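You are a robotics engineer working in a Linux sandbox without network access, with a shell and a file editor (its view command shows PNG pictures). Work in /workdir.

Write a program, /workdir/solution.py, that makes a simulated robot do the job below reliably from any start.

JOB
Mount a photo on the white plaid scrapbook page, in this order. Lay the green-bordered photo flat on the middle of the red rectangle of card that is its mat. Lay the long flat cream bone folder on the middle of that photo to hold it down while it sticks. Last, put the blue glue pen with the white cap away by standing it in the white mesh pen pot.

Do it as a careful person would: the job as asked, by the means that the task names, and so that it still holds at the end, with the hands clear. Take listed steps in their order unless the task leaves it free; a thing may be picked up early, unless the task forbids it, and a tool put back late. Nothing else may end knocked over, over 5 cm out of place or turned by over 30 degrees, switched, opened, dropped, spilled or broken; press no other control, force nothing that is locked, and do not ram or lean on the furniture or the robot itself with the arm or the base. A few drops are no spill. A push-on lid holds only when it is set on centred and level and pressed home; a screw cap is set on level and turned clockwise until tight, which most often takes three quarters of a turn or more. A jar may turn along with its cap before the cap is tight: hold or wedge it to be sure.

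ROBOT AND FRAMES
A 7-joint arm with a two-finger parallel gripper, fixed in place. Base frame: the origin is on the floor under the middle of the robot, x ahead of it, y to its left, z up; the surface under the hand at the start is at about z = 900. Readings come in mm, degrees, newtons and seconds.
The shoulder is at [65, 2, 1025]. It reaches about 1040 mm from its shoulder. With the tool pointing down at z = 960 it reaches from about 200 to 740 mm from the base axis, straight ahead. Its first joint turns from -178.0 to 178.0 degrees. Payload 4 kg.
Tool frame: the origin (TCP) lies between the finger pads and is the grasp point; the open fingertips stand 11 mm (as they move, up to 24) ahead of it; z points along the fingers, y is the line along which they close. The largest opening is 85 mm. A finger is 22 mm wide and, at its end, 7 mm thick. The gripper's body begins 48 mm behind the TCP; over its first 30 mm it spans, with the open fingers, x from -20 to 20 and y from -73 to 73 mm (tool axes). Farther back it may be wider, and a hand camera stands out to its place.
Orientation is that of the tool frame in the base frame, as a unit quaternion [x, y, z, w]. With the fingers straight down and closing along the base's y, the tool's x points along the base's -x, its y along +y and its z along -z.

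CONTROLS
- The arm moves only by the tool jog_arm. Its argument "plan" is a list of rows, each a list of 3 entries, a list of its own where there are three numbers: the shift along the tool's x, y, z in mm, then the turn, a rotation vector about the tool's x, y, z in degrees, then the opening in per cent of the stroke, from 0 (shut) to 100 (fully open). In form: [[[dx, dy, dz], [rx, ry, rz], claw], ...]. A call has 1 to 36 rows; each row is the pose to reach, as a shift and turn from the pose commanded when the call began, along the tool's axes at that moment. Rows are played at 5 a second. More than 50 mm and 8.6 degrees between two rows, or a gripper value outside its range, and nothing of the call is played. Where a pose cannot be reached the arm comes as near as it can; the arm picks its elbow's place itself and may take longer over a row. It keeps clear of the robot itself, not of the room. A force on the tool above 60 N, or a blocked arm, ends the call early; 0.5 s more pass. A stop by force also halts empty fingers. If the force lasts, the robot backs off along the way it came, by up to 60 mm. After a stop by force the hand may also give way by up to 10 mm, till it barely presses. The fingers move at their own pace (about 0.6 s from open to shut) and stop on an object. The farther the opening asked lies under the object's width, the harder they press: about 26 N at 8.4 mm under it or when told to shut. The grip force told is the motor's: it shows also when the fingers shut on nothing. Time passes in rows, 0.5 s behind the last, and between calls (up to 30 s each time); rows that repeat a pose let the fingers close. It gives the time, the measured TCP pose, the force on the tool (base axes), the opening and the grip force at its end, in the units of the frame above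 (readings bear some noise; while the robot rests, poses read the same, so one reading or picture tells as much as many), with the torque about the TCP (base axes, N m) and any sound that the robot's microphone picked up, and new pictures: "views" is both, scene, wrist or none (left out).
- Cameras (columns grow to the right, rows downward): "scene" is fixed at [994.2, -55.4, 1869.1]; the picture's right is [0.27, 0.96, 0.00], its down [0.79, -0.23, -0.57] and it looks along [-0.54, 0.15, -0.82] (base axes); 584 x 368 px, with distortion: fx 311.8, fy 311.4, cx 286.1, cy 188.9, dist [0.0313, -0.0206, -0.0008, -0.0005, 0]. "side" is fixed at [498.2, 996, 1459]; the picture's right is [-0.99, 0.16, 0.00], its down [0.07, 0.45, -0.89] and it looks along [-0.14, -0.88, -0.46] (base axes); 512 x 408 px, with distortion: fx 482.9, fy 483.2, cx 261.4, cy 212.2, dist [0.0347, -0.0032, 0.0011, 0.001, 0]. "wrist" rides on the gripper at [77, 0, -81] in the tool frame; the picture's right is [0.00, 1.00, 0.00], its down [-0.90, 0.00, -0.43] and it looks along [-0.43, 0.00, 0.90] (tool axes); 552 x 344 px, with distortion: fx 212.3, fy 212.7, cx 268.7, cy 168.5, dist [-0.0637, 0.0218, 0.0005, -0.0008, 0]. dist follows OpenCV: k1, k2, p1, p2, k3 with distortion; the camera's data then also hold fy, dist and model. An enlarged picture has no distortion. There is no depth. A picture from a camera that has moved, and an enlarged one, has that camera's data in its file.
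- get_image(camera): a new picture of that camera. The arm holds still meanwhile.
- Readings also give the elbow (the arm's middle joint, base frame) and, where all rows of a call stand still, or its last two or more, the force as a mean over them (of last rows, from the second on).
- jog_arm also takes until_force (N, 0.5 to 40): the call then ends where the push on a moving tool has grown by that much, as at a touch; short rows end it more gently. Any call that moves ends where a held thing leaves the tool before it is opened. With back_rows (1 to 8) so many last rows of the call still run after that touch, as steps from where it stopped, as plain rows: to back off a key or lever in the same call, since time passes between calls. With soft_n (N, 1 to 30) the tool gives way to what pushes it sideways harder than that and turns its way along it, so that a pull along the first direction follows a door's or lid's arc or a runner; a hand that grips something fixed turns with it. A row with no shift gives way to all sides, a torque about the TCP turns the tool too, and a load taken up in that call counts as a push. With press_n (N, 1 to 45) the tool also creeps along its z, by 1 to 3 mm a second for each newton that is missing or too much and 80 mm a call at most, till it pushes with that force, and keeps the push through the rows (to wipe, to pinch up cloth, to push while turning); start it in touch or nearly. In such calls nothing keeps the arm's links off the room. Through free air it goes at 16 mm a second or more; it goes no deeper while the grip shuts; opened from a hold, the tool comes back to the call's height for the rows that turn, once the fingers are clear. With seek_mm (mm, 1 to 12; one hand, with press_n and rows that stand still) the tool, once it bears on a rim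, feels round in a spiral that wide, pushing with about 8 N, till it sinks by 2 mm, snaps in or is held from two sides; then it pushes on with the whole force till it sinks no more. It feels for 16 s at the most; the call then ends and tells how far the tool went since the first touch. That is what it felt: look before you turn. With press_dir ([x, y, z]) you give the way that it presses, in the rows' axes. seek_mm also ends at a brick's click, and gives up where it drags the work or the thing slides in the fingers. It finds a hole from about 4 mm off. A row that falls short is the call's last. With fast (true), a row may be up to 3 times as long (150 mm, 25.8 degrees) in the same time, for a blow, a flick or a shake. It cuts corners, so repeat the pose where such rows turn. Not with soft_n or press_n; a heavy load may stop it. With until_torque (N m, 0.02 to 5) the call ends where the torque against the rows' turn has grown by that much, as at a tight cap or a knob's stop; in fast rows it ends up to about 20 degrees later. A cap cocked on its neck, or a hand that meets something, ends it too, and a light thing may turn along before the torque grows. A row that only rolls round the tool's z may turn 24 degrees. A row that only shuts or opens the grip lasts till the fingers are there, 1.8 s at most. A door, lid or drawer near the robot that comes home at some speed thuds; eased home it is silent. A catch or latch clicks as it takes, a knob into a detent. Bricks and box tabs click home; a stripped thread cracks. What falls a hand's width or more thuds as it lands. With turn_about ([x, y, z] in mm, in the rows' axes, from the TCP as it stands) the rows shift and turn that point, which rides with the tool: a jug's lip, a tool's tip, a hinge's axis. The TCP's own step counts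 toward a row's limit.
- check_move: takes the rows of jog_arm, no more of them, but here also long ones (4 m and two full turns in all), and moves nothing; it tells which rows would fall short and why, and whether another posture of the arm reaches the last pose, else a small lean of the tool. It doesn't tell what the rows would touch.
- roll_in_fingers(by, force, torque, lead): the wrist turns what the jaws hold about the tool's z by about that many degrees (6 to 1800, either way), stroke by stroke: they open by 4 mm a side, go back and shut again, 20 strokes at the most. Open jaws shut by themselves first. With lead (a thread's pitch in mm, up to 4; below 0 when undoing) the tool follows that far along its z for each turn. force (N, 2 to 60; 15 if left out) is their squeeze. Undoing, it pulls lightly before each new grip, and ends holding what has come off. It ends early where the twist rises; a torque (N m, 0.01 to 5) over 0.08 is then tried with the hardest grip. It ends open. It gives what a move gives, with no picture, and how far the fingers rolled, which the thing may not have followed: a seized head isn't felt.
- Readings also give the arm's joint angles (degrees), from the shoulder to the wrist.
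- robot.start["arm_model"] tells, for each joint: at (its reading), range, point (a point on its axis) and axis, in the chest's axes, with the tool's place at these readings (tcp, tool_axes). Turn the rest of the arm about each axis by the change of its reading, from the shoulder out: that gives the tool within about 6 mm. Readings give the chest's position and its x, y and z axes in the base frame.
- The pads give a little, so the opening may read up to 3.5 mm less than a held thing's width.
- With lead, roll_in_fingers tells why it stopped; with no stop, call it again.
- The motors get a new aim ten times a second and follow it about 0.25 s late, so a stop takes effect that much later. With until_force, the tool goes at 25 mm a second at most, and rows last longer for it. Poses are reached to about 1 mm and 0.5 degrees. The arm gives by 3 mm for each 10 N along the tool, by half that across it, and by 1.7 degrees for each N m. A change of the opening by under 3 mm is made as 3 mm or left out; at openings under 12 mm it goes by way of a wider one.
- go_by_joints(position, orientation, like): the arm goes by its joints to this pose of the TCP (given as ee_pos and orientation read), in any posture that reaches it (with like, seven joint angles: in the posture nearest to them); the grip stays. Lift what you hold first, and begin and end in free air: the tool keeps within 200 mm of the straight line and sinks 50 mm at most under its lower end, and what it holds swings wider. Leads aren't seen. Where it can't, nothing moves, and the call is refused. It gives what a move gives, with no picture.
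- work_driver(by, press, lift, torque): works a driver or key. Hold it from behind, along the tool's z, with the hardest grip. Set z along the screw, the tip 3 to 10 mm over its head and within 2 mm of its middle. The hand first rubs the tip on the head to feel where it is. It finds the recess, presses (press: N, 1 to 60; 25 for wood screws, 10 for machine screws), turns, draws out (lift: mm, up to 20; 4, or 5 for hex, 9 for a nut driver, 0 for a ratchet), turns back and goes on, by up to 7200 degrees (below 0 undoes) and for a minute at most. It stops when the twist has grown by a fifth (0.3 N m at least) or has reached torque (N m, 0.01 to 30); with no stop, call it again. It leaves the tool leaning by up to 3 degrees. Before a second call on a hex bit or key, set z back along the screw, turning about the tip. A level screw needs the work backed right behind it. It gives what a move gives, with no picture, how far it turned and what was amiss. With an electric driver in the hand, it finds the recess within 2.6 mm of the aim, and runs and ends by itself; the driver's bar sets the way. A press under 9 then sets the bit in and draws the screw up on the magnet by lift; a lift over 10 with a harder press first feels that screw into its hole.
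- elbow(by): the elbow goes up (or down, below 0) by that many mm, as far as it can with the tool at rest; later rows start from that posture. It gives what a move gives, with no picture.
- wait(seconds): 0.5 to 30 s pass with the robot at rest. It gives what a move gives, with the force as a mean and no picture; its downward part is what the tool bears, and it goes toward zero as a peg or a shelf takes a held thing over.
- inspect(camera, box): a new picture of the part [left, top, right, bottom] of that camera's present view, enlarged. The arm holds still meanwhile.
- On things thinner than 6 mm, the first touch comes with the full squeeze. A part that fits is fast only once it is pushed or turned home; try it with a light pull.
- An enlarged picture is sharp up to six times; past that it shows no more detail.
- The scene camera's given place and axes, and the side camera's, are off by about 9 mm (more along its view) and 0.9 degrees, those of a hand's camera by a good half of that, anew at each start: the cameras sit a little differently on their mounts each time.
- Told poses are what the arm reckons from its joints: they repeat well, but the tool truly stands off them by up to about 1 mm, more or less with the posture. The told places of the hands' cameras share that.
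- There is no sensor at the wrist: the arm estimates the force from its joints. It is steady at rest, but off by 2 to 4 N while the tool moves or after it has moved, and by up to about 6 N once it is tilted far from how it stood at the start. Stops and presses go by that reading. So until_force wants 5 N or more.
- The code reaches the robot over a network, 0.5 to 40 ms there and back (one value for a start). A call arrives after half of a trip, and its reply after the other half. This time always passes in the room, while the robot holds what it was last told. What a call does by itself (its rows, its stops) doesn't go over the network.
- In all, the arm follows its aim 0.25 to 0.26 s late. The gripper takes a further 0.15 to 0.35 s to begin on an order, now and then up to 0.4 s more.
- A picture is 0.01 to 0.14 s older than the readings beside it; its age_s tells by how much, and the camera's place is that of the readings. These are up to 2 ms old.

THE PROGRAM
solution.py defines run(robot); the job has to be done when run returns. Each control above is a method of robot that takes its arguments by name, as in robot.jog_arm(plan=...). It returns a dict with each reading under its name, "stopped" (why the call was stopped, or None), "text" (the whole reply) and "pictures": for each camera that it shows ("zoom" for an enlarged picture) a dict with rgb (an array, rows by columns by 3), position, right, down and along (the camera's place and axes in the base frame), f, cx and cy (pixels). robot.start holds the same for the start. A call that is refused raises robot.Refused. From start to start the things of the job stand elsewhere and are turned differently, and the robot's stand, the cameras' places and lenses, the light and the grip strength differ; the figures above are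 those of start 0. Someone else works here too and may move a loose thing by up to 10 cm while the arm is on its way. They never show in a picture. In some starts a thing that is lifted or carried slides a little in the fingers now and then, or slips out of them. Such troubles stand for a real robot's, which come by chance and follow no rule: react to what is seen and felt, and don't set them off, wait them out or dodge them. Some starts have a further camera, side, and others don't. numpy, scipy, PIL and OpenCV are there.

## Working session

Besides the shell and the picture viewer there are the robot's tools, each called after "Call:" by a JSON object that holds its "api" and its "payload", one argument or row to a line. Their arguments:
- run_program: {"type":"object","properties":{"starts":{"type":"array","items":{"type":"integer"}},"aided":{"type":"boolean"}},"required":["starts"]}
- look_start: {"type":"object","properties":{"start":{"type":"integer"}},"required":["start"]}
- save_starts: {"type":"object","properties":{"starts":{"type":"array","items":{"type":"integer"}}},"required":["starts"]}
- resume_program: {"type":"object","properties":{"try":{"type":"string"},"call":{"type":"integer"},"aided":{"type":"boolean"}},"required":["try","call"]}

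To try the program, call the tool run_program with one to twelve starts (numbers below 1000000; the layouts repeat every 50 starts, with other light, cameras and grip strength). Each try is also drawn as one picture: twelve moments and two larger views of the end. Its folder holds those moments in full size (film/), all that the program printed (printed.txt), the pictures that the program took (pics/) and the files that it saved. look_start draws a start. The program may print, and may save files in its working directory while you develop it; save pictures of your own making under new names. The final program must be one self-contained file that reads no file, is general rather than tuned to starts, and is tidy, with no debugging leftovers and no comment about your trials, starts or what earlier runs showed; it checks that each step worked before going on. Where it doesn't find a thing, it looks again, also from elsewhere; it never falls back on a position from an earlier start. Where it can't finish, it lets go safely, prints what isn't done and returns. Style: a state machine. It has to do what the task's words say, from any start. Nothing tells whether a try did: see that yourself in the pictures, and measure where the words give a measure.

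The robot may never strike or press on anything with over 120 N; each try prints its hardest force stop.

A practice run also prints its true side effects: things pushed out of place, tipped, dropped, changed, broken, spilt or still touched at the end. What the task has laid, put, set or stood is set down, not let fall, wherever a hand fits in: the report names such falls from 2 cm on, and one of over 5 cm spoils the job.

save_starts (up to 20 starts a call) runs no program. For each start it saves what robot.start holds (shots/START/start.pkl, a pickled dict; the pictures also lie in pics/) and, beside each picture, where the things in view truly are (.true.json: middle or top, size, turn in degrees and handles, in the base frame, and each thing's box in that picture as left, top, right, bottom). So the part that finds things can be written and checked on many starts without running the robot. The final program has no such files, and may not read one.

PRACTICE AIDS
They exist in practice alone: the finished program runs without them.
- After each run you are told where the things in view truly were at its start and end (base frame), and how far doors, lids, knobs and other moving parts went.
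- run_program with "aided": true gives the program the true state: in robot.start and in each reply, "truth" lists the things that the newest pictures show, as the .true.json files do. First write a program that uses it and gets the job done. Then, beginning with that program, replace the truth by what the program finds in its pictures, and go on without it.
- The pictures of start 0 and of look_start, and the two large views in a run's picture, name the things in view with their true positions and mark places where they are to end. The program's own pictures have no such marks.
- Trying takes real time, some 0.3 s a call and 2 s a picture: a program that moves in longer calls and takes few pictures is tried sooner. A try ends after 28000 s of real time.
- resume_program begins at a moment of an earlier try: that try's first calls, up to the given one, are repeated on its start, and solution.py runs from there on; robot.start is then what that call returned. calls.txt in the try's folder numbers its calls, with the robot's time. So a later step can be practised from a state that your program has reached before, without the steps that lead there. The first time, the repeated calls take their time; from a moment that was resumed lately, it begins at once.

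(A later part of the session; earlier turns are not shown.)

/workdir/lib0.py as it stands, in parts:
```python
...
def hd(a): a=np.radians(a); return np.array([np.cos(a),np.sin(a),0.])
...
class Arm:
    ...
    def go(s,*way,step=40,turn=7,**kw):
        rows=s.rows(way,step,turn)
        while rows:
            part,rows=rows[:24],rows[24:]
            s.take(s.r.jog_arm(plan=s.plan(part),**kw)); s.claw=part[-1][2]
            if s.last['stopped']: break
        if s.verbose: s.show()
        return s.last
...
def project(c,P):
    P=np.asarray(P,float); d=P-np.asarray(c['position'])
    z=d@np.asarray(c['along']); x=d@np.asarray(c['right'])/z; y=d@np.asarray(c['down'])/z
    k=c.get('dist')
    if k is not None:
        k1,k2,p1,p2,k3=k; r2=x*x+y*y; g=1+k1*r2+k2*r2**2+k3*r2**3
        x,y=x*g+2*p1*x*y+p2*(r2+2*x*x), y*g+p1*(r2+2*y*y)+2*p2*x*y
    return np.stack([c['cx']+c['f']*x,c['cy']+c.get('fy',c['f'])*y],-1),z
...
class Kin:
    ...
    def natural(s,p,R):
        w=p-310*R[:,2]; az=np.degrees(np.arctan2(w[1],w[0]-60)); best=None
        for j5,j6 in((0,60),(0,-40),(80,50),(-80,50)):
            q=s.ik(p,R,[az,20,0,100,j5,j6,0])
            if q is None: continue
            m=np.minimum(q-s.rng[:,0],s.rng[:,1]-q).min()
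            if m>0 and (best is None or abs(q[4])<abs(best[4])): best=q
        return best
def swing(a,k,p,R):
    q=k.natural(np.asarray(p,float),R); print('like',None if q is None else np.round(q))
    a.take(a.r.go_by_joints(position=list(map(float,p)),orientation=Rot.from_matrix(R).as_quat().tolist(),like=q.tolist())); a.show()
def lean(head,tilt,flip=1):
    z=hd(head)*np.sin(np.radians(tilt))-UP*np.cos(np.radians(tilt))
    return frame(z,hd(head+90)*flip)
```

Call:
{"api": "resume_program", "payload": {
  "try": "runs/005_start0",
  "call": 29,
  "aided": true
}}

```text
start 0: the program crashed; ended at 91 s after 19 calls; force stops 0; side effects: glue pen is still touched; picture: runs/007_start0/film.png
truly, at the start (base frame, mm): green matted photo middle [370.0, 80.0, 900.0], its own corners [[321.0, 147.0, 900.0], [330.0, 7.0, 900.0], [419.0, 13.0, 900.0], [410.0, 153.0, 900.0]], 100% lying open; red matted photo middle [735.0, 95.0, 903.0], its own corners [[692.0, 24.0, 903.0], [817.0, 86.0, 903.0], [778.0, 166.0, 903.0], [652.0, 104.0, 903.0]], 100% lying open; bone folder middle [398.0, 404.0, 903.0], turned -169.0 degrees; glue pen middle [732.0, -197.0, 909.0], turned -84.0 degrees; pen pot middle [255.0, 302.0, 949.0], turned 65.0 degrees; round paper ornament middle [608.0, -40.0, 905.0], turned 0.0 degrees; bow tail middle [584.0, -120.0, 906.0]; paper bell middle [599.0, -123.0, 905.0], turned 0.0 degrees; striped paper ornament middle [620.0, -82.0, 905.0], turned 1.0 degrees; bow tail middle [625.0, -102.0, 904.0]; adhesive roll middle [361.0, -259.0, 910.0], turned 0.0 degrees; tape gun cover middle [335.0, -288.0, 934.0], turned to -0.0 degrees (shut 0.0, open 120.0); plaid scrapbook page middle [700.0, 0.0, 903.0], its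 own corners [[547.0, -152.0, 903.0], [852.0, -153.0, 903.0], [852.0, 152.0, 903.0], [548.0, 152.0, 903.0]], 100% lying open; tape gun middle [341.0, -322.0, 915.0], turned 0.0 degrees
truly, at the end (base frame, mm): green matted photo middle [739.0, 99.0, 904.0], its own corners [[782.0, 170.0, 904.0], [657.0, 108.0, 904.0], [696.0, 28.0, 904.0], [822.0, 90.0, 904.0]], 100% lying open; red matted photo middle [735.0, 95.0, 903.0], its own corners [[692.0, 24.0, 903.0], [817.0, 86.0, 903.0], [778.0, 166.0, 903.0], [652.0, 104.0, 903.0]], 100% lying open; bone folder middle [741.0, 102.0, 907.0], turned -153.0 degrees; glue pen middle [252.0, 309.0, 1093.0], turned -170.0 degrees; pen pot middle [255.0, 302.0, 949.0], turned 65.0 degrees; pen cap middle [251.0, 308.0, 1045.0], turned -170.0 degrees
truly, parts that move: tape gun cover turns from 0 (shut) to 120 (open) degrees: -0 at the start, -0 to -0 on the way, -0 at the end; rubber roller turns from 0 (shut) to 360 (open) degrees: 0 at the start, 0 to 0 on the way, 0 at the end
0.08 -0.98] F [0.4, -0.5, 1.6] w 21.7 25.8 q [5, 50, -4, 50, 0, 70, 19] STOP stopped in row 6: the force on the tool changed by as much as was asked; the commanded pose now lies on the row's line, as far along as the tool got
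    bone folder ([741.0, 102.0, 907.0], None, None, None, -154.0, 0)
t 68.1 p [736.9, 98.2, 930.7] z [ 0.15  0.07 -0.99] F [0.7, -0.2, 0.9] w 34.6 0.0 q [5, 51, -4, 49, 0, 71, 19] 
t 69.8 p [736.4, 98.3, 1040.2] z [ 0.15  0.08 -0.99] F [0.8, 0.7, 0.1] w 34.6 0.1 q [6, 50, -4, 31, 0, 90, 18] 
    bone folder ([741.0, 102.0, 907.0], None, None, None, -153.0, 0)
    green matted photo ([739.0, 99.0, 904.0], [[782.0, 170.0, 904.0], [657.0, 108.0, 904.0], [696.0, 28.0, 904.0], [822.0, 90.0, 904.0]], 904.0, 1.0, None, None)
    red matted photo ([735.0, 95.0, 903.0], [[692.0, 24.0, 903.0], [817.0, 86.0, 903.0], [778.0, 166.0, 903.0], [652.0, 104.0, 903.0]], 903.0, 1.0, None, None)
like [-32.  22.   0. 101. -56.  32.  80.]
t 73.6 p [634.6, -202.7, 1029.8] z [ 0.7   0.07 -0.71] F [2.0, 0.3, 1.7] w 34.6 0.0 q [-33, 22, 0, 100, -55, 32, 80] 
t 74.8 p [673.9, -202.1, 935.1] z [ 0.7   0.07 -0.71] F [1.2, 1.9, 0.7] w 34.6 0.1 q [-38, 34, -12, 101, -70, 20, 99] 
t 76.4 p [673.2, -202.4, 927.0] z [ 0.7   0.07 -0.71] F [1.1, 1.8, 1.9] w 34.6 0.0 q [-39, 35, -13, 102, -72, 18, 101] STOP stopped in row 6: the force on the tool changed by as much as was asked; the commanded pose now lies on the row's line, as far along as the tool got
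t 78.2 p [673.3, -202.6, 928.0] z [ 0.7   0.07 -0.71] F [1.9, 1.7, 1.1] w 13.7 25.9 q [-39, 35, -13, 101, -71, 18, 101] 
t 80.7 p [673.5, -202.5, 1068.3] z [ 0.7   0.08 -0.71] F [3.4, 0.9, 0.1] w 13.7 25.8 q [-27, 23, 4, 90, -47, 38, 66] 
    glue pen ([732.0, -196.0, 1049.0], None, None, None, -85.0, 90)
like [ 17.  -8.   0. 111. -46.  76. -86.]
t 90.6 p [256.8, 290.9, 1152.1] z [-0.12  0.7  -0.71] F [2.3, -1.1, -0.2] w 13.7 25.9 q [16, -8, -1, 111, -46, 76, -86] 
    glue pen ([252.0, 309.0, 1093.0], None, None, None, -170.0, 179)
Traceback (most recent call last):
  File "solution.py", line 121, in run
    zoom(robot,'side',pot+[0,0,150],150)
    ~~~~^^^^^^^^^^^^^^^^^^^^^^^^^^^^^^^^
  File "solution.py", line 50, in zoom
    c=robot.start['pictures'][cam]
      ~~~~~~~~~~~~~~~~~~~~~~~^^^^^
KeyError: 'side'
```

```bash
cd /workdir; cat runs/006_start0/pics/061_zoom.json; echo; cat runs/006_start0/pics/060_wrist.json; echo; cat > e.py <<'E'
def run(robot):
    a=Arm(robot); k=Kin(robot.start); a.verbose=False
    T={t['name']:t for t in robot.start['truth']}
    def see(**kw):
        r=robot.get_image(camera='wrist'); T.update({t['name']:t for t in r['truth']}); return r['pictures']['wrist']
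    def wz(c,P,mm):
        uv,z=project(c,P); hh=mm*c['f']/z
        a.r.inspect(camera='wrist',box=[int(max(0,uv[0]-hh*1.6)),int(max(0,uv[1]-hh)),int(min(552,uv[0]+hh*1.6)),int(min(344,uv[1]+hh))])
    a.go((a.p,a.R,0))
    for p,R in [((300,-60,1200),lean(30,0,1)),((300,300,1200),lean(30,0,1)),((450,300,1180),lean(20,10,-1)),((500,-80,1180),lean(-10,20,-1))]:
        swing(a,k,p,R); see()
    print(robot.check_move(plan=[[[0,0,-900],[0,0,0],0]]))
    for n in ['red matted photo','green matted photo','bone folder','pen pot','glue pen']:
        P=np.array(T[n]['centre']); az=np.degrees(np.arctan2(P[1],P[0]-60))
        R=lean(az,25,-1); p=np.r_[P[:2],900]+[0,0,190]-35*hd(az)-20*hd(az)
        if k.natural(p,R) is None: R=lean(az,10,-1); p=np.r_[P[:2],1100]+20*hd(az)
        if k.natural(p,R) is None: print('none',n); continue
        swing(a,k,p,R); c=see(); wz(c,P,95)
    print(a.last['gripper_width'])
E
cat lib0.py e.py > solution.py
```

```text
{"position": [473.5, 418.8, 1144.7], "right": [0.1895, -0.9819, -0.002], "down": [-0.8862, -0.1719, 0.4303], "along": [-0.4229, -0.0798, -0.9027], "f": 528.2, "cx": 274.6, "cy": 250.4, "age_s": 0.034}
{"position": [473.5, 418.8, 1144.6], "right": [0.1896, -0.9819, -0.0019], "down": [-0.8862, -0.1719, 0.4302], "along": [-0.4228, -0.0798, -0.9027], "f": 212.3, "cx": 268.7, "cy": 168.5, "fy": 212.7, "dist": [-0.0637, 0.0218, 0.0005, -0.0008, 0], "model": "radial", "age_s": 0.037}
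```

Call:
{"api": "run_program", "payload": {
  "starts": [1,2,4,5,7,10],
  "aided": true
}}

```text
start 1: the program ran to its end; ended at 57 s after 25 calls; force stops 0; side effects: none; picture: runs/008_start1/film.png
truly, at the start (base frame, mm): green matted photo middle [320.0, 80.0, 900.0], its own corners [[271.0, 147.0, 900.0], [280.0, 7.0, 900.0], [369.0, 13.0, 900.0], [360.0, 153.0, 900.0]], 100% lying open; red matted photo middle [685.0, 95.0, 903.0], its own corners [[642.0, 24.0, 903.0], [767.0, 86.0, 903.0], [728.0, 166.0, 903.0], [602.0, 104.0, 903.0]], 100% lying open; bone folder middle [333.0, 300.0, 903.0], turned 88.0 degrees; glue pen middle [682.0, -197.0, 909.0], turned -84.0 degrees; pen pot middle [238.0, 279.0, 949.0], turned -77.0 degrees; round paper ornament middle [558.0, -40.0, 905.0], turned 0.0 degrees; bow tail middle [534.0, -120.0, 906.0]; striped paper ornament middle [570.0, -81.0, 905.0], turned 1.0 degrees; paper bell middle [549.0, -123.0, 905.0], turned 0.0 degrees; bow tail middle [575.0, -102.0, 904.0]; plaid scrapbook page middle [650.0, 0.0, 903.0], its own corners [[497.0, -152.0, 903.0], [802.0, -152.0, 903.0], [802.0, 152.0, 903.0], [498.0, 153.0, 903.0]], 100% lying open; adhesive roll middle [311.0, -259.0, 910.0], turned 0.0 degrees; tape gun cover middle [285.0, -288.0, 934.0], turned to -0.0 degrees (shut 0.0, open 120.0); hanging twine middle [701.0, -49.0, 904.0]
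truly, at the end (base frame, mm): green matted photo middle [320.0, 80.0, 900.0], its own corners [[271.0, 147.0, 900.0], [280.0, 7.0, 900.0], [369.0, 13.0, 900.0], [360.0, 153.0, 900.0]], 100% lying open; red matted photo middle [685.0, 95.0, 903.0], its own corners [[642.0, 24.0, 903.0], [767.0, 86.0, 903.0], [728.0, 166.0, 903.0], [602.0, 104.0, 903.0]], 100% lying open; bone folder middle [333.0, 300.0, 903.0], turned 88.0 degrees; glue pen middle [682.0, -197.0, 909.0], turned -84.0 degrees; pen pot middle [238.0, 279.0, 949.0], turned -77.0 degrees; bow loop middle [580.0, -119.0, 904.0]; hanging twine middle [690.0, -127.0, 904.0]; red gem middle [565.0, -114.0, 904.0], turned -70.0 degrees; bow loop middle [608.0, -91.0, 904.0]; pen cap middle [730.0, -192.0, 910.0], turned -84.0 degrees; bow tail middle [575.0, -102.0, 904.0]; paper bell middle [549.0, -123.0, 905.0], turned 0.0 degrees; bow loop middle [608.0, -75.0, 904.0]; striped paper ornament middle [570.0, -81.0, 905.0], turned 1.0 degrees; hanging twine middle [706.0, -84.0, 904.0]; bow loop middle [599.0, -52.0, 904.0]
truly, parts that move: tape gun cover turns from 0 (shut) to 120 (open) degrees: -0 at the start, -0 to -0 on the way, -0 at the end; tape gun roller turns from 0 (shut) to 360 (open) degrees: 0 at the start, 0 to 0 on the way, 0 at the end; tape gun trigger slides from 0 (shut) to 6 (open) mm: -0 at the start, -0 to -0 on the way, -0 at the end; top drawer slides from 0 (shut) to 475 (open) mm: 0 at the start, 0 to 0 on the way, 0 at the end; embosser lever turns from 0 (shut) to 30 (open) degrees: -0 at the start, -0 to -0 on the way, -0 at the end; rubber roller turns from 0 (shut) to 360 (open) degrees: 0 at the start, 0 to 0 on the way, 0 at the end
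903.0, 907.0]}, {'name': 'striped paper ornament', 'centre': [570.0, -81.0, 905.0], 'size': [77.0, 36.0, 4.0], 'yaw': 1.0, 'tilt': 0, 'foot_top_z': [903.0, 907.0]}, {'name': 'round paper ornament', 'centre': [558.0, -40.0, 905.0], 'size': [80.0, 31.0, 4.0], 'yaw': 0.0, 'tilt': 0, 'foot_top_z': [903.0, 907.0]}, {'name': 'bow tail', 'centre': [575.0, -102.0, 904.0], 'corners': [[596.0, -101.0, 904.0], [603.0, -84.0, 904.0], [538.0, -105.0, 904.0], [538.0, -105.0, 904.0]], 'top_z': 904.0}, {'name': 'bow loop', 'centre': [583.0, -138.0, 904.0], 'corners': [[595.0, -141.0, 904.0], [580.0, -128.0, 904.0], [571.0, -135.0, 904.0], [588.0, -149.0, 904.0]], 'top_z': 904.0}, {'name': 'bow loop', 'centre': [599.0, -52.0, 904.0], 'corners': [[607.0, -56.0, 904.0], [605.0, -45.0, 904.0], [590.0, -51.0, 904.0], [597.0, -60.0, 904.0]], 'top_z': 904.0}, {'name': 'bow tail', 'centre': [571.0, -155.0, 903.0], 'corners': [[582.0, -164.0, 903.0], [572.0, -129.0, 904.0], [556.0, -153.0, 903.0], [565.0, -170.0, 903.0]], 'top_z': 904.0}, {'name': 'bow loop', 'centre': [608.0, -91.0, 904.0], 'corners': [[615.0, -92.0, 904.0], [611.0, -83.0, 904.0], [601.0, -89.0, 904.0], [608.0, -101.0, 904.0]], 'top_z': 904.0}, {'name': 'bow loop', 'centre': [601.0, -33.0, 904.0], 'corners': [[610.0, -30.0, 904.0], [596.0, -27.0, 904.0], [593.0, -37.0, 904.0], [605.0, -40.0, 904.0]], 'top_z': 904.0}, {'name': 'plaid scrapbook page', 'centre': [650.0, 0.0, 903.0], 'corners': [[802.0, -152.0, 903.0], [802.0, 152.0, 903.0], [498.0, 153.0, 903.0], [497.0, -152.0, 903.0]], 'top_z': 903.0, 'own_corners': [[497.0, -152.0, 903.0], [802.0, -152.0, 903.0], [802.0, 152.0, 903.0], [498.0, 153.0, 903.0]], 'lies_open': 1.0}], 'pictures': {}}
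like [ 8. 19.  0. 81. -0. 55.  0.]
t 46.3 p [630.3, 87.6, 1090.0] z [ 0.42  0.06 -0.91] F [0.8, -0.8, 1.1] w 0.0 30.7 q [8, 19, -1, 80, 0, 56, 0] 
like [ 16. -33.   0. 124.  -1.  64.   1.]
t 49.4 p [267.1, 64.0, 1090.4] z [ 0.4   0.13 -0.91] F [1.1, -1.1, 1.7] w 0.0 30.7 q [16, -33, 0, 124, -1, 64, 2] 
like [ 47. -12.   0. 114.  -0.  53.   0.]
t 51.4 p [295.6, 259.3, 1089.7] z [ 0.28  0.32 -0.91] F [0.3, -0.7, 0.3] w 0.0 30.9 q [46, -12, -1, 114, -1, 53, 1] 
like [ 57. -23.   0. 121.  -0.  58.   1.]
t 52.7 p [208.1, 232.2, 1089.9] z [ 0.23  0.35 -0.91] F [2.6, 0.2, -0.5] w 0.0 30.5 q [55, -23, -2, 121, -1, 58, 1] 
like [-18.  22.   0.  77.  -0.  57.   0.]
t 56.7 p [629.8, -181.1, 1090.1] z [ 0.4  -0.12 -0.91] F [0.2, 0.9, 0.6] w 0.0 30.4 q [-18, 22, 0, 76, -1, 57, 1] 
0.0

start 2: the program ran to its end; ended at 57 s after 25 calls; force stops 0; side effects: none; picture: runs/008_start2/film.png
truly, at the start (base frame, mm): green matted photo middle [370.0, -20.0, 900.0], its own corners [[321.0, 47.0, 900.0], [330.0, -93.0, 900.0], [419.0, -87.0, 900.0], [410.0, 53.0, 900.0]], 100% lying open; red matted photo middle [735.0, -5.0, 903.0], its own corners [[692.0, -76.0, 903.0], [817.0, -14.0, 903.0], [778.0, 66.0, 903.0], [652.0, 4.0, 903.0]], 100% lying open; bone folder middle [300.0, 239.0, 903.0], turned -89.0 degrees; glue pen middle [732.0, -297.0, 909.0], turned -84.0 degrees; pen pot middle [379.0, 295.0, 949.0], turned -64.0 degrees
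truly, at the end (base frame, mm): green matted photo middle [370.0, -20.0, 900.0], its own corners [[321.0, 47.0, 900.0], [330.0, -93.0, 900.0], [419.0, -87.0, 900.0], [410.0, 53.0, 900.0]], 100% lying open; red matted photo middle [735.0, -5.0, 903.0], its own corners [[692.0, -76.0, 903.0], [817.0, -14.0, 903.0], [778.0, 66.0, 903.0], [652.0, 4.0, 903.0]], 100% lying open; bone folder middle [300.0, 239.0, 903.0], turned -89.0 degrees; glue pen middle [732.0, -297.0, 909.0], turned -84.0 degrees; pen pot middle [379.0, 295.0, 949.0], turned -64.0 degrees; bow loop middle [633.0, -238.0, 904.0]; bow tail middle [621.0, -255.0, 903.0]; hanging twine middle [740.0, -227.0, 904.0]; bow loop middle [658.0, -191.0, 904.0]; bow tail middle [625.0, -202.0, 904.0]; pen cap middle [780.0, -292.0, 910.0], turned -84.0 degrees; paper bell middle [599.0, -223.0, 905.0], turned 0.0 degrees; bow loop middle [658.0, -175.0, 904.0]; bow tail middle [584.0, -220.0, 906.0]; striped paper ornament middle [620.0, -182.0, 905.0], turned 1.0 degrees; hanging twine middle [755.0, -184.0, 904.0]
truly, parts that move: tape gun cover turns from 0 (shut) to 120 (open) degrees: -0 at the start, -0 to -0 on the way, -0 at the end; rubber roller turns from 0 (shut) to 360 (open) degrees: 0 at the start, 0 to 0 on the way, 0 at the end
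l', 'centre': [584.0, -220.0, 906.0], 'corners': [[623.0, -224.0, 905.0], [623.0, -224.0, 905.0], [545.0, -224.0, 904.0], [545.0, -224.0, 904.0]], 'top_z': 907.0}, {'name': 'bow loop', 'centre': [651.0, -133.0, 904.0], 'corners': [[659.0, -130.0, 904.0], [646.0, -127.0, 904.0], [643.0, -137.0, 904.0], [655.0, -140.0, 904.0]], 'top_z': 904.0}, {'name': 'bow loop', 'centre': [649.0, -152.0, 904.0], 'corners': [[657.0, -156.0, 904.0], [655.0, -145.0, 904.0], [640.0, -151.0, 904.0], [647.0, -160.0, 904.0]], 'top_z': 904.0}, {'name': 'paper bell', 'centre': [599.0, -223.0, 905.0], 'size': [57.0, 31.0, 4.0], 'yaw': 0.0, 'tilt': 0, 'foot_top_z': [903.0, 907.0]}, {'name': 'bow tail', 'centre': [625.0, -202.0, 904.0], 'corners': [[646.0, -201.0, 904.0], [653.0, -184.0, 904.0], [588.0, -205.0, 904.0], [588.0, -205.0, 904.0]], 'top_z': 904.0}, {'name': 'bow loop', 'centre': [658.0, -191.0, 904.0], 'corners': [[665.0, -192.0, 904.0], [661.0, -183.0, 904.0], [651.0, -189.0, 904.0], [658.0, -201.0, 904.0]], 'top_z': 904.0}, {'name': 'plaid scrapbook page', 'centre': [700.0, -100.0, 903.0], 'corners': [[852.0, -253.0, 903.0], [852.0, 52.0, 903.0], [548.0, 52.0, 903.0], [547.0, -252.0, 903.0]], 'top_z': 903.0, 'own_corners': [[547.0, -252.0, 903.0], [852.0, -253.0, 903.0], [852.0, 52.0, 903.0], [548.0, 52.0, 903.0]], 'lies_open': 1.0}, {'name': 'bow loop', 'centre': [633.0, -238.0, 904.0], 'corners': [[644.0, -241.0, 904.0], [630.0, -228.0, 904.0], [621.0, -235.0, 904.0], [638.0, -249.0, 904.0]], 'top_z': 904.0}, {'name': 'bow tail', 'centre': [621.0, -255.0, 903.0], 'corners': [[632.0, -264.0, 903.0], [622.0, -229.0, 904.0], [606.0, -253.0, 903.0], [615.0, -270.0, 903.0]], 'top_z': 904.0}], 'pictures': {}}
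like [-1. 25.  0. 72. -0. 58.  0.]
t 45.6 p [680.6, -5.1, 1089.8] z [ 0.42 -0.   -0.91] F [-0.5, 0.2, 0.5] w 0.0 16.6 q [0, 25, 1, 72, -1, 59, 1] 
like [ -4. -27.   0. 122.  -0.  59.   1.]
t 48.7 p [314.5, -16.5, 1089.4] z [ 0.42 -0.03 -0.9 ] F [0.9, 0.2, 1.5] w 0.0 16.8 q [-4, -27, 0, 122, 0, 59, 0] 
like [ 44. -22.   0. 120.  -0.  57.   1.]
t 51.5 p [261.1, 200.7, 1089.7] z [ 0.3  0.3 -0.9] F [-0.4, -1.6, 2.4] w 0.0 16.5 q [43, -22, -1, 120, -1, 57, 1] 
like [ 42.  -8.   0. 111.  -0.  52.   0.]
t 53.0 p [338.9, 257.3, 1089.6] z [ 0.31  0.29 -0.91] F [-1.7, 0.8, 1.0] w 0.0 16.7 q [41, -8, -1, 111, -1, 52, 1] 
like [-24.  34.   0.  57.  -0.  64.   0.]
t 56.8 p [681.3, -274.9, 1090.2] z [ 0.39 -0.17 -0.91] F [0.4, 0.9, 0.7] w 0.0 16.4 q [-24, 34, 0, 57, -1, 64, 1] 
0.0

start 4: the program ran to its end; ended at 44 s after 25 calls; force stops 0; side effects: none; picture: runs/008_start4/film.png
truly, at the start (base frame, mm): green matted photo middle [320.0, -20.0, 900.0], its own corners [[271.0, 47.0, 900.0], [280.0, -93.0, 900.0], [369.0, -87.0, 900.0], [360.0, 53.0, 900.0]], 100% lying open; red matted photo middle [685.0, -5.0, 903.0], its own corners [[642.0, -76.0, 903.0], [767.0, -14.0, 903.0], [728.0, 66.0, 903.0], [602.0, 4.0, 903.0]], 100% lying open; bone folder middle [178.0, 34.0, 903.0], turned -86.0 degrees; glue pen middle [682.0, -297.0, 909.0], turned -84.0 degrees; pen pot middle [306.0, 186.0, 949.0], turned -11.0 degrees; tape gun cover middle [285.0, -388.0, 934.0], turned to -0.0 degrees (shut 0.0, open 120.0); adhesive roll middle [311.0, -359.0, 910.0], turned 0.0 degrees; bow tail middle [534.0, -220.0, 906.0]; paper bell middle [549.0, -223.0, 905.0], turned 0.0 degrees; tape gun middle [291.0, -422.0, 915.0], turned 0.0 degrees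; round paper ornament middle [558.0, -140.0, 905.0], turned 0.0 degrees; striped paper ornament middle [570.0, -182.0, 905.0], turned 1.0 degrees; bow tail middle [575.0, -202.0, 904.0]; tape gun roller middle [393.0, -441.0, 919.0], turned to 0.0 degrees (shut 0.0, open 360.0); bow tail middle [571.0, -255.0, 903.0]; tape gun trigger middle [230.0, -473.0, 917.0], slid to -0.0 (shut 0.0, open 6.0)
truly, at the end (base frame, mm): green matted photo middle [320.0, -20.0, 900.0], its own corners [[271.0, 47.0, 900.0], [280.0, -93.0, 900.0], [369.0, -87.0, 900.0], [360.0, 53.0, 900.0]], 100% lying open; red matted photo middle [685.0, -5.0, 903.0], its own corners [[642.0, -76.0, 903.0], [767.0, -14.0, 903.0], [728.0, 66.0, 903.0], [602.0, 4.0, 903.0]], 100% lying open; bone folder middle [178.0, 34.0, 903.0], turned -86.0 degrees; glue pen middle [682.0, -297.0, 909.0], turned -84.0 degrees; pen pot middle [306.0, 186.0, 949.0], turned -11.0 degrees; bow tail middle [571.0, -255.0, 903.0]; hanging twine middle [690.0, -227.0, 904.0]; bow loop middle [608.0, -191.0, 904.0]; pen cap middle [730.0, -292.0, 910.0], turned -84.0 degrees; bow tail middle [575.0, -202.0, 904.0]; paper bell middle [549.0, -223.0, 905.0], turned 0.0 degrees; bow tail middle [534.0, -220.0, 906.0]; striped paper ornament middle [570.0, -182.0, 905.0], turned 1.0 degrees; hanging twine middle [705.0, -184.0, 904.0]; hanging twine middle [701.0, -149.0, 904.0]; bow loop middle [601.0, -133.0, 904.0]
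truly, parts that move: tape gun cover turns from 0 (shut) to 120 (open) degrees: -0 at the start, -0 to -0 on the way, -0 at the end; tape gun roller turns from 0 (shut) to 360 (open) degrees: 0 at the start, 0 to 0 on the way, 0 at the end; tape gun trigger slides from 0 (shut) to 6 (open) mm: -0 at the start, -0 to -0 on the way, -0 at the end; rubber roller turns from 0 (shut) to 360 (open) degrees: 0 at the start, 0 to 0 on the way, 0 at the end; top drawer slides from 0 (shut) to 475 (open) mm: 0 at the start, 0 to 0 on the way, 0 at the end; embosser lever turns from 0 (shut) to 30 (open) degrees: -0 at the start, -0 to -0 on the way, -0 at the end
p_z': 904.0}, {'name': 'striped paper ornament', 'centre': [570.0, -182.0, 905.0], 'size': [77.0, 36.0, 4.0], 'yaw': 1.0, 'tilt': 0, 'foot_top_z': [903.0, 907.0]}, {'name': 'bow loop', 'centre': [599.0, -152.0, 904.0], 'corners': [[607.0, -156.0, 904.0], [605.0, -145.0, 904.0], [590.0, -151.0, 904.0], [597.0, -160.0, 904.0]], 'top_z': 904.0}, {'name': 'bow tail', 'centre': [534.0, -220.0, 906.0], 'corners': [[573.0, -224.0, 905.0], [573.0, -224.0, 905.0], [495.0, -224.0, 904.0], [495.0, -224.0, 904.0]], 'top_z': 907.0}, {'name': 'bow tail', 'centre': [575.0, -202.0, 904.0], 'corners': [[596.0, -201.0, 904.0], [603.0, -184.0, 904.0], [538.0, -205.0, 904.0], [538.0, -205.0, 904.0]], 'top_z': 904.0}, {'name': 'paper bell', 'centre': [549.0, -223.0, 905.0], 'size': [57.0, 31.0, 4.0], 'yaw': 0.0, 'tilt': 0, 'foot_top_z': [903.0, 907.0]}, {'name': 'plaid scrapbook page', 'centre': [650.0, -100.0, 903.0], 'corners': [[802.0, -253.0, 903.0], [802.0, 52.0, 903.0], [498.0, 52.0, 903.0], [497.0, -252.0, 903.0]], 'top_z': 903.0, 'own_corners': [[497.0, -252.0, 903.0], [802.0, -253.0, 903.0], [802.0, 52.0, 903.0], [498.0, 52.0, 903.0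]], 'lies_open': 1.0}, {'name': 'bow loop', 'centre': [608.0, -191.0, 904.0], 'corners': [[615.0, -192.0, 904.0], [611.0, -183.0, 904.0], [601.0, -189.0, 904.0], [608.0, -201.0, 904.0]], 'top_z': 904.0}, {'name': 'bow loop', 'centre': [583.0, -238.0, 904.0], 'corners': [[594.0, -241.0, 904.0], [580.0, -228.0, 904.0], [571.0, -235.0, 904.0], [588.0, -249.0, 904.0]], 'top_z': 904.0}, {'name': 'bow tail', 'centre': [571.0, -255.0, 903.0], 'corners': [[582.0, -264.0, 903.0], [572.0, -229.0, 904.0], [556.0, -253.0, 903.0], [565.0, -270.0, 903.0]], 'top_z': 904.0}], 'pictures': {}}
like [-1. 18.  0. 82. -0. 55.  0.]
t 33.6 p [630.6, -4.6, 1089.9] z [ 0.42 -0.   -0.91] F [0.0, -0.9, 0.3] w 0.0 36.3 q [0, 18, 0, 82, 0, 55, 0] 
like [ -5. -35.   0. 125.  -0.  65.   1.]
t 36.8 p [264.4, -15.7, 1090.2] z [ 0.42 -0.03 -0.91] F [0.1, -0.9, 0.2] w 0.0 36.1 q [-5, -35, 0, 125, 0, 65, 1] 
like [ 15. -32.   0. 118.  -0.  84.   1.]
t 38.6 p [196.9, 40.0, 1099.6] z [ 0.17  0.05 -0.98] F [-0.1, -1.1, -0.1] w 0.0 36.4 q [15, -32, 0, 118, 0, 84, 1] 
like [ 37. -27.   0. 122.  -0.  60.   1.]
t 40.6 p [262.2, 152.6, 1089.7] z [ 0.33  0.25 -0.91] F [1.1, -0.2, 0.0] w 0.0 36.3 q [36, -27, 0, 122, -1, 60, 2] 
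like [-26.  27.   0.  68.  -0.  60.   0.]
t 44.3 p [632.2, -274.1, 1089.8] z [ 0.38 -0.18 -0.91] F [0.6, 0.3, 1.9] w 0.0 36.1 q [-26, 27, 0, 68, 0, 60, 0] 
0.0

start 5: the program ran to its end; ended at 45 s after 25 calls; force stops 0; side effects: none; picture: runs/008_start5/film.png
truly, at the start (base frame, mm): green matted photo middle [370.0, 30.0, 900.0], its own corners [[321.0, 97.0, 900.0], [330.0, -43.0, 900.0], [419.0, -37.0, 900.0], [410.0, 103.0, 900.0]], 100% lying open; red matted photo middle [735.0, 45.0, 903.0], its own corners [[692.0, -26.0, 903.0], [817.0, 36.0, 903.0], [778.0, 116.0, 903.0], [652.0, 54.0, 903.0]], 100% lying open; bone folder middle [265.0, 273.0, 903.0], turned 40.0 degrees; glue pen middle [732.0, -247.0, 909.0], turned -84.0 degrees; pen pot middle [431.0, 334.0, 949.0], turned 162.0 degrees; adhesive roll middle [361.0, -309.0, 910.0], turned 0.0 degrees; tape gun cover middle [335.0, -338.0, 934.0], turned to -0.0 degrees (shut 0.0, open 120.0); bow tail middle [584.0, -170.0, 906.0]; round paper ornament middle [608.0, -90.0, 905.0], turned 0.0 degrees; paper bell middle [599.0, -173.0, 905.0], turned 0.0 degrees; striped paper ornament middle [620.0, -131.0, 905.0], turned 1.0 degrees; tape gun middle [342.0, -372.0, 915.0], turned 0.0 degrees; plaid scrapbook page middle [700.0, -50.0, 903.0], its own corners [[547.0, -202.0, 903.0], [852.0, -202.0, 903.0], [852.0, 102.0, 903.0], [548.0, 103.0, 903.0]], 100% lying open; tape gun trigger middle [280.0, -422.0, 917.0], slid to -0.0 (shut 0.0, open 6.0)
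truly, at the end (base frame, mm): green matted photo middle [370.0, 30.0, 900.0], its own corners [[321.0, 97.0, 900.0], [330.0, -43.0, 900.0], [419.0, -37.0, 900.0], [410.0, 103.0, 900.0]], 100% lying open; red matted photo middle [735.0, 45.0, 903.0], its own corners [[692.0, -26.0, 903.0], [817.0, 36.0, 903.0], [778.0, 116.0, 903.0], [652.0, 54.0, 903.0]], 100% lying open; bone folder middle [265.0, 273.0, 903.0], turned 40.0 degrees; glue pen middle [732.0, -247.0, 909.0], turned -84.0 degrees; pen pot middle [431.0, 334.0, 949.0], turned 162.0 degrees; hanging twine middle [740.0, -177.0, 904.0]; bow loop middle [658.0, -141.0, 904.0]; pen cap middle [780.0, -242.0, 910.0], turned -84.0 degrees; bow tail middle [625.0, -152.0, 904.0]; paper bell middle [599.0, -173.0, 905.0], turned 0.0 degrees; striped paper ornament middle [620.0, -131.0, 905.0], turned 1.0 degrees; hanging twine middle [756.0, -134.0, 904.0]; bow loop middle [649.0, -102.0, 904.0]; hanging twine middle [751.0, -99.0, 904.0]; bow loop middle [651.0, -83.0, 904.0]; round paper ornament middle [608.0, -90.0, 905.0], turned 0.0 degrees
truly, parts that move: tape gun cover turns from 0 (shut) to 120 (open) degrees: -0 at the start, -0 to -0 on the way, -0 at the end; tape gun trigger slides from 0 (shut) to 6 (open) mm: -0 at the start, -0 to -0 on the way, -0 at the end; top drawer slides from 0 (shut) to 475 (open) mm: 0 at the start, 0 to 0 on the way, 0 at the end; rubber roller turns from 0 (shut) to 360 (open) degrees: 0 at the start, 0 to 0 on the way, 0 at the end
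: [584.0, -170.0, 906.0], 'corners': [[623.0, -173.0, 905.0], [623.0, -173.0, 905.0], [545.0, -174.0, 904.0], [545.0, -174.0, 904.0]], 'top_z': 907.0}, {'name': 'striped paper ornament', 'centre': [620.0, -131.0, 905.0], 'size': [77.0, 36.0, 4.0], 'yaw': 1.0, 'tilt': 0, 'foot_top_z': [903.0, 907.0]}, {'name': 'paper bell', 'centre': [599.0, -173.0, 905.0], 'size': [57.0, 31.0, 4.0], 'yaw': 0.0, 'tilt': 0, 'foot_top_z': [903.0, 907.0]}, {'name': 'bow tail', 'centre': [625.0, -152.0, 904.0], 'corners': [[646.0, -151.0, 904.0], [653.0, -134.0, 904.0], [588.0, -155.0, 904.0], [588.0, -155.0, 904.0]], 'top_z': 904.0}, {'name': 'bow loop', 'centre': [651.0, -83.0, 904.0], 'corners': [[660.0, -80.0, 904.0], [646.0, -77.0, 904.0], [643.0, -87.0, 904.0], [655.0, -90.0, 904.0]], 'top_z': 904.0}, {'name': 'bow loop', 'centre': [649.0, -102.0, 904.0], 'corners': [[657.0, -106.0, 904.0], [655.0, -95.0, 904.0], [640.0, -101.0, 904.0], [647.0, -110.0, 904.0]], 'top_z': 904.0}, {'name': 'bow loop', 'centre': [630.0, -169.0, 904.0], 'corners': [[638.0, -167.0, 904.0], [623.0, -164.0, 904.0], [621.0, -171.0, 904.0], [635.0, -174.0, 904.0]], 'top_z': 904.0}, {'name': 'bow loop', 'centre': [658.0, -141.0, 904.0], 'corners': [[665.0, -142.0, 904.0], [661.0, -133.0, 904.0], [651.0, -139.0, 904.0], [658.0, -151.0, 904.0]], 'top_z': 904.0}, {'name': 'bow loop', 'centre': [633.0, -188.0, 904.0], 'corners': [[645.0, -191.0, 904.0], [630.0, -178.0, 904.0], [621.0, -185.0, 904.0], [638.0, -199.0, 904.0]], 'top_z': 904.0}, {'name': 'bow tail', 'centre': [621.0, -205.0, 903.0], 'corners': [[632.0, -214.0, 903.0], [622.0, -179.0, 904.0], [606.0, -203.0, 903.0], [615.0, -220.0, 903.0]], 'top_z': 904.0}], 'pictures': {}}
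like [ 4. 25.  0. 71. -0. 59.  0.]
t 33.7 p [680.7, 41.7, 1089.7] z [ 0.42  0.02 -0.91] F [-2.2, -1.7, 0.2] w 0.0 18.2 q [4, 25, 1, 71, 0, 59, 0] 
like [  5. -26.   0. 122.  -0.  59.   1.]
t 36.8 p [315.2, 24.5, 1090.1] z [ 0.42  0.04 -0.9 ] F [0.6, 0.2, -1.8] w 0.0 17.6 q [4, -27, 0, 122, -1, 59, 1] 
like [ 53. -22.   0. 120.  -0.  57.   1.]
t 39.6 p [231.9, 229.0, 1090.1] z [ 0.26  0.33 -0.91] F [-0.5, -0.8, 0.3] w 0.0 17.9 q [51, -22, -1, 120, -1, 57, 1] 
like [ 42.   1.   0. 103.  -0.  51.   0.]
t 41.3 p [390.9, 296.8, 1090.0] z [ 0.31  0.28 -0.91] F [-1.1, -0.1, 0.9] w 0.0 17.7 q [45, 1, 3, 103, -1, 51, 1] 
like [-20.  31.   0.  62.  -0.  62.   0.]
t 44.8 p [680.6, -228.1, 1089.6] z [ 0.39 -0.14 -0.91] F [-1.1, -0.8, 1.1] w 0.0 17.3 q [-20, 31, 0, 62, 0, 63, 0] 
0.0

start 7: the program ran to its end; ended at 59 s after 25 calls; force stops 0; side effects: none; picture: runs/008_start7/film.png
truly, at the start (base frame, mm): green matted photo middle [320.0, 30.0, 900.0], its own corners [[271.0, 97.0, 900.0], [280.0, -43.0, 900.0], [369.0, -37.0, 900.0], [360.0, 103.0, 900.0]], 100% lying open; red matted photo middle [685.0, 45.0, 903.0], its own corners [[642.0, -26.0, 903.0], [767.0, 36.0, 903.0], [728.0, 116.0, 903.0], [602.0, 54.0, 903.0]], 100% lying open; bone folder middle [232.0, 230.0, 903.0], turned -29.0 degrees; glue pen middle [682.0, -247.0, 909.0], turned -84.0 degrees; pen pot middle [213.0, 492.0, 949.0], turned -171.0 degrees; round paper ornament middle [558.0, -90.0, 905.0], turned 0.0 degrees; striped paper ornament middle [570.0, -132.0, 905.0], turned 1.0 degrees; bow tail middle [534.0, -170.0, 906.0]; paper bell middle [549.0, -173.0, 905.0], turned 0.0 degrees; bow tail middle [575.0, -152.0, 904.0]; plaid scrapbook page middle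 [650.0, -50.0, 903.0], its own corners [[497.0, -202.0, 903.0], [802.0, -203.0, 903.0], [802.0, 102.0, 903.0], [498.0, 102.0, 903.0]], 100% lying open; bow tail middle [571.0, -205.0, 903.0]
truly, at the end (base frame, mm): green matted photo middle [320.0, 30.0, 900.0], its own corners [[271.0, 97.0, 900.0], [280.0, -43.0, 900.0], [369.0, -37.0, 900.0], [360.0, 103.0, 900.0]], 100% lying open; red matted photo middle [685.0, 45.0, 903.0], its own corners [[642.0, -26.0, 903.0], [767.0, 36.0, 903.0], [728.0, 116.0, 903.0], [602.0, 54.0, 903.0]], 100% lying open; bone folder middle [232.0, 230.0, 903.0], turned -29.0 degrees; glue pen middle [682.0, -247.0, 909.0], turned -84.0 degrees; pen pot middle [213.0, 492.0, 949.0], turned -171.0 degrees; hanging twine middle [690.0, -177.0, 904.0]; bow loop middle [608.0, -141.0, 904.0]; pen cap middle [730.0, -242.0, 910.0], turned -84.0 degrees; bow tail middle [575.0, -152.0, 904.0]; paper bell middle [549.0, -173.0, 905.0], turned 0.0 degrees; bow tail middle [534.0, -170.0, 906.0]; striped paper ornament middle [570.0, -132.0, 905.0], turned 1.0 degrees; hanging twine middle [705.0, -134.0, 904.0]; bow loop middle [599.0, -102.0, 904.0]; hanging twine middle [701.0, -99.0, 904.0]; bow loop middle [601.0, -83.0, 904.0]
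truly, parts that move: tape gun cover turns from 0 (shut) to 120 (open) degrees: -0 at the start, -0 to -0 on the way, -0 at the end; tape gun roller turns from 0 (shut) to 360 (open) degrees: 0 at the start, 0 to 0 on the way, 0 at the end; top drawer slides from 0 (shut) to 475 (open) mm: 0 at the start, 0 to 0 on the way, 0 at the end; rubber roller turns from 0 (shut) to 360 (open) degrees: 0 at the start, 0 to 0 on the way, 0 at the end; embosser lever turns from 0 (shut) to 30 (open) degrees: -0 at the start, -0 to -0 on the way, -0 at the end
centre': [534.0, -170.0, 906.0], 'corners': [[573.0, -174.0, 905.0], [573.0, -174.0, 905.0], [495.0, -174.0, 904.0], [495.0, -174.0, 904.0]], 'top_z': 907.0}, {'name': 'paper bell', 'centre': [549.0, -173.0, 905.0], 'size': [57.0, 31.0, 4.0], 'yaw': 0.0, 'tilt': 0, 'foot_top_z': [903.0, 907.0]}, {'name': 'bow loop', 'centre': [601.0, -83.0, 904.0], 'corners': [[609.0, -80.0, 904.0], [596.0, -77.0, 904.0], [593.0, -87.0, 904.0], [605.0, -90.0, 904.0]], 'top_z': 904.0}, {'name': 'bow tail', 'centre': [575.0, -152.0, 904.0], 'corners': [[596.0, -151.0, 904.0], [603.0, -134.0, 904.0], [538.0, -155.0, 904.0], [538.0, -155.0, 904.0]], 'top_z': 904.0}, {'name': 'bow loop', 'centre': [608.0, -141.0, 904.0], 'corners': [[615.0, -142.0, 904.0], [611.0, -133.0, 904.0], [601.0, -139.0, 904.0], [608.0, -151.0, 904.0]], 'top_z': 904.0}, {'name': 'bow loop', 'centre': [583.0, -188.0, 904.0], 'corners': [[594.0, -191.0, 904.0], [580.0, -178.0, 904.0], [571.0, -185.0, 904.0], [588.0, -199.0, 904.0]], 'top_z': 904.0}, {'name': 'bow tail', 'centre': [571.0, -205.0, 903.0], 'corners': [[582.0, -214.0, 903.0], [572.0, -179.0, 904.0], [556.0, -203.0, 903.0], [565.0, -220.0, 903.0]], 'top_z': 904.0}, {'name': 'plaid scrapbook page', 'centre': [650.0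, -50.0, 903.0], 'corners': [[802.0, -203.0, 903.0], [802.0, 102.0, 903.0], [498.0, 102.0, 903.0], [497.0, -202.0, 903.0]], 'top_z': 903.0, 'own_corners': [[497.0, -202.0, 903.0], [802.0, -203.0, 903.0], [802.0, 102.0, 903.0], [498.0, 102.0, 903.0]], 'lies_open': 1.0}, {'name': 'hanging twine', 'centre': [701.0, -99.0, 904.0], 'corners': [[802.0, -105.0, 903.0], [599.0, -93.0, 904.0], [599.0, -93.0, 904.0], [802.0, -105.0, 903.0]], 'top_z': 904.0}], 'pictures': {}}
like [ 4. 18.  0. 82. -0. 55.  0.]
t 46.1 p [629.9, 41.3, 1090.0] z [ 0.42  0.03 -0.91] F [0.1, -0.5, 0.6] w 0.0 22.9 q [4, 18, -1, 82, 0, 55, 0] 
like [  6. -35.   0. 125.  -0.  65.   1.]
t 49.2 p [265.3, 23.6, 1090.3] z [ 0.42  0.05 -0.91] F [-1.3, -1.5, 0.8] w 0.0 23.0 q [5, -34, 0, 125, -1, 65, 1] 
like [ 52. -30.   0. 124.  -0.  62.   1.]
t 52.0 p [199.3, 186.3, 1089.5] z [ 0.25  0.34 -0.91] F [0.5, -1.1, -0.3] w 0.0 23.4 q [51, -30, -1, 124, -1, 62, 2] 
like [ 72.   3.   0. 100.  -0.  51.   0.]
t 54.4 p [196.4, 439.8, 1089.8] z [ 0.13  0.4  -0.91] F [-0.8, -0.4, 2.3] w 0.0 23.2 q [69, 3, -4, 100, 0, 51, 0] 
like [-22.  24.   0.  73.  -0.  58.   0.]
t 59.3 p [630.9, -227.1, 1089.9] z [ 0.39 -0.15 -0.91] F [-0.4, -1.0, 0.1] w 0.0 22.3 q [-21, 24, 2, 73, -1, 58, 1] 
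0.0

start 10: the program ran to its end; ended at 56 s after 25 calls; force stops 0; side effects: none; picture: runs/008_start10/film.png
truly, at the start (base frame, mm): green matted photo middle [370.0, 180.0, 900.0], its own corners [[321.0, 247.0, 900.0], [331.0, 107.0, 900.0], [419.0, 113.0, 900.0], [410.0, 253.0, 900.0]], 100% lying open; red matted photo middle [735.0, 195.0, 903.0], its own corners [[692.0, 124.0, 903.0], [817.0, 186.0, 903.0], [778.0, 266.0, 903.0], [652.0, 204.0, 903.0]], 100% lying open; bone folder middle [221.0, 440.0, 903.0], turned -90.0 degrees; glue pen middle [732.0, -97.0, 909.0], turned -84.0 degrees; pen pot middle [358.0, 509.0, 949.0], turned 23.0 degrees
truly, at the end (base frame, mm): green matted photo middle [370.0, 180.0, 900.0], its own corners [[321.0, 247.0, 900.0], [331.0, 107.0, 900.0], [419.0, 113.0, 900.0], [410.0, 253.0, 900.0]], 100% lying open; red matted photo middle [735.0, 195.0, 903.0], its own corners [[692.0, 124.0, 903.0], [817.0, 186.0, 903.0], [778.0, 266.0, 903.0], [652.0, 204.0, 903.0]], 100% lying open; bone folder middle [221.0, 440.0, 903.0], turned -90.0 degrees; glue pen middle [732.0, -97.0, 909.0], turned -84.0 degrees; pen pot middle [358.0, 509.0, 949.0], turned 23.0 degrees; bow loop middle [633.0, -38.0, 904.0]; bow loop middle [630.0, -19.0, 904.0]; hanging twine middle [740.0, -27.0, 904.0]; pen cap middle [780.0, -92.0, 910.0], turned -84.0 degrees; red gem middle [615.0, -14.0, 904.0], turned -70.0 degrees; bow loop middle [658.0, 9.0, 904.0]; bow tail middle [625.0, -2.0, 904.0]; paper bell middle [599.0, -23.0, 905.0], turned 0.0 degrees; bow loop middle [658.0, 25.0, 904.0]; striped paper ornament middle [620.0, 18.0, 905.0], turned 1.0 degrees; hanging twine middle [756.0,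 16.0, 904.0]
truly, parts that move: tape gun cover turns from 0 (shut) to 120 (open) degrees: -0 at the start, -0 to -0 on the way, -0 at the end; tape gun trigger slides from 0 (shut) to 6 (open) mm: -0 at the start, -0 to -0 on the way, -0 at the end; tape gun roller turns from 0 (shut) to 360 (open) degrees: 0 at the start, 0 to 0 on the way, 0 at the end; top drawer slides from 0 (shut) to 475 (open) mm: 0 at the start, 0 to 0 on the way, 0 at the end; rubber roller turns from 0 (shut) to 360 (open) degrees: 0 at the start, 0 to 0 on the way, 0 at the end
-24.0, 904.0], [545.0, -24.0, 904.0]], 'top_z': 907.0}, {'name': 'paper bell', 'centre': [599.0, -23.0, 905.0], 'size': [57.0, 31.0, 4.0], 'yaw': 0.0, 'tilt': 0, 'foot_top_z': [903.0, 907.0]}, {'name': 'bow tail', 'centre': [621.0, -55.0, 903.0], 'corners': [[632.0, -64.0, 903.0], [622.0, -29.0, 904.0], [606.0, -53.0, 903.0], [615.0, -70.0, 903.0]], 'top_z': 904.0}, {'name': 'bow loop', 'centre': [633.0, -38.0, 904.0], 'corners': [[645.0, -41.0, 904.0], [630.0, -28.0, 904.0], [621.0, -35.0, 904.0], [638.0, -49.0, 904.0]], 'top_z': 904.0}, {'name': 'tape gun roller', 'centre': [443.0, -241.0, 919.0], 'moves': 'turns', 'axis': [0.0, 0.0, 1.0], 'pivot': [443.0, -241.0, 920.0], 'now': 0.0, 'shut_open': [0.0, 360.0]}, {'name': 'bow tail', 'centre': [625.0, -2.0, 904.0], 'corners': [[646.0, -1.0, 904.0], [653.0, 16.0, 904.0], [588.0, -5.0, 904.0], [588.0, -5.0, 904.0]], 'top_z': 904.0}, {'name': 'adhesive roll', 'centre': [361.0, -159.0, 910.0], 'size': [62.0, 62.0, 13.0], 'yaw': 0.0, 'tilt': 0, 'foot_top_z': [904.0, 916.0]}, {'name': 'tape gun cover', 'centre': [335.0, -188.0, 934.0], 'handles': [[329.0, -264.0, 934.0]], 'moves': 'turns', 'axis': [-1.0, -0.04, 0.0], 'pivot': [294.0, -119.0, 933.0], 'now': -0.0, 'shut_open':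 [0.0, 120.0]}, {'name': 'striped paper ornament', 'centre': [620.0, 18.0, 905.0], 'size': [77.0, 36.0, 4.0], 'yaw': 1.0, 'tilt': 0, 'foot_top_z': [903.0, 907.0]}, {'name': 'round paper ornament', 'centre': [608.0, 60.0, 905.0], 'size': [80.0, 31.0, 4.0], 'yaw': 0.0, 'tilt': 0, 'foot_top_z': [903.0, 907.0]}, {'name': 'bow loop', 'centre': [649.0, 48.0, 904.0], 'corners': [[657.0, 44.0, 904.0], [655.0, 55.0, 904.0], [640.0, 49.0, 904.0], [647.0, 40.0, 904.0]], 'top_z': 904.0}], 'pictures': {}}
like [16. 29.  0. 65. -0. 61.  0.]
t 44.6 p [682.3, 180.2, 1089.5] z [ 0.4   0.12 -0.91] F [-1.0, 1.3, -0.3] w 0.0 24.9 q [16, 29, 0, 65, 0, 61, 0] 
like [ 30. -19.   0. 119.  -0.  55.   0.]
t 47.8 p [321.8, 152.1, 1089.8] z [ 0.37  0.21 -0.9 ] F [2.7, 0.9, -0.5] w 0.0 25.0 q [29, -19, 0, 119, 0, 55, 0] 
like [ 70.  -3.   0. 107.  -0.  51.   0.]
t 50.4 p [202.0, 388.3, 1090.1] z [ 0.15  0.4  -0.91] F [0.5, 0.2, -1.9] w 0.0 24.5 q [64, -3, -5, 107, 0, 51, 0] 
like [59. 13.  0. 89. -0. 53.  0.]
t 52.1 p [330.6, 461.8, 1089.8] z [ 0.21  0.37 -0.91] F [0.4, 0.0, 0.0] w 0.0 24.7 q [58, 13, -1, 89, 0, 53, 0] 
like [-8. 25.  0. 71. -0. 59.  0.]
t 56.1 p [677.4, -89.7, 1089.5] z [ 0.42 -0.06 -0.91] F [0.3, 2.0, -1.2] w 0.0 24.4 q [-8, 26, 1, 71, -1, 59, 1] 
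0.0
```

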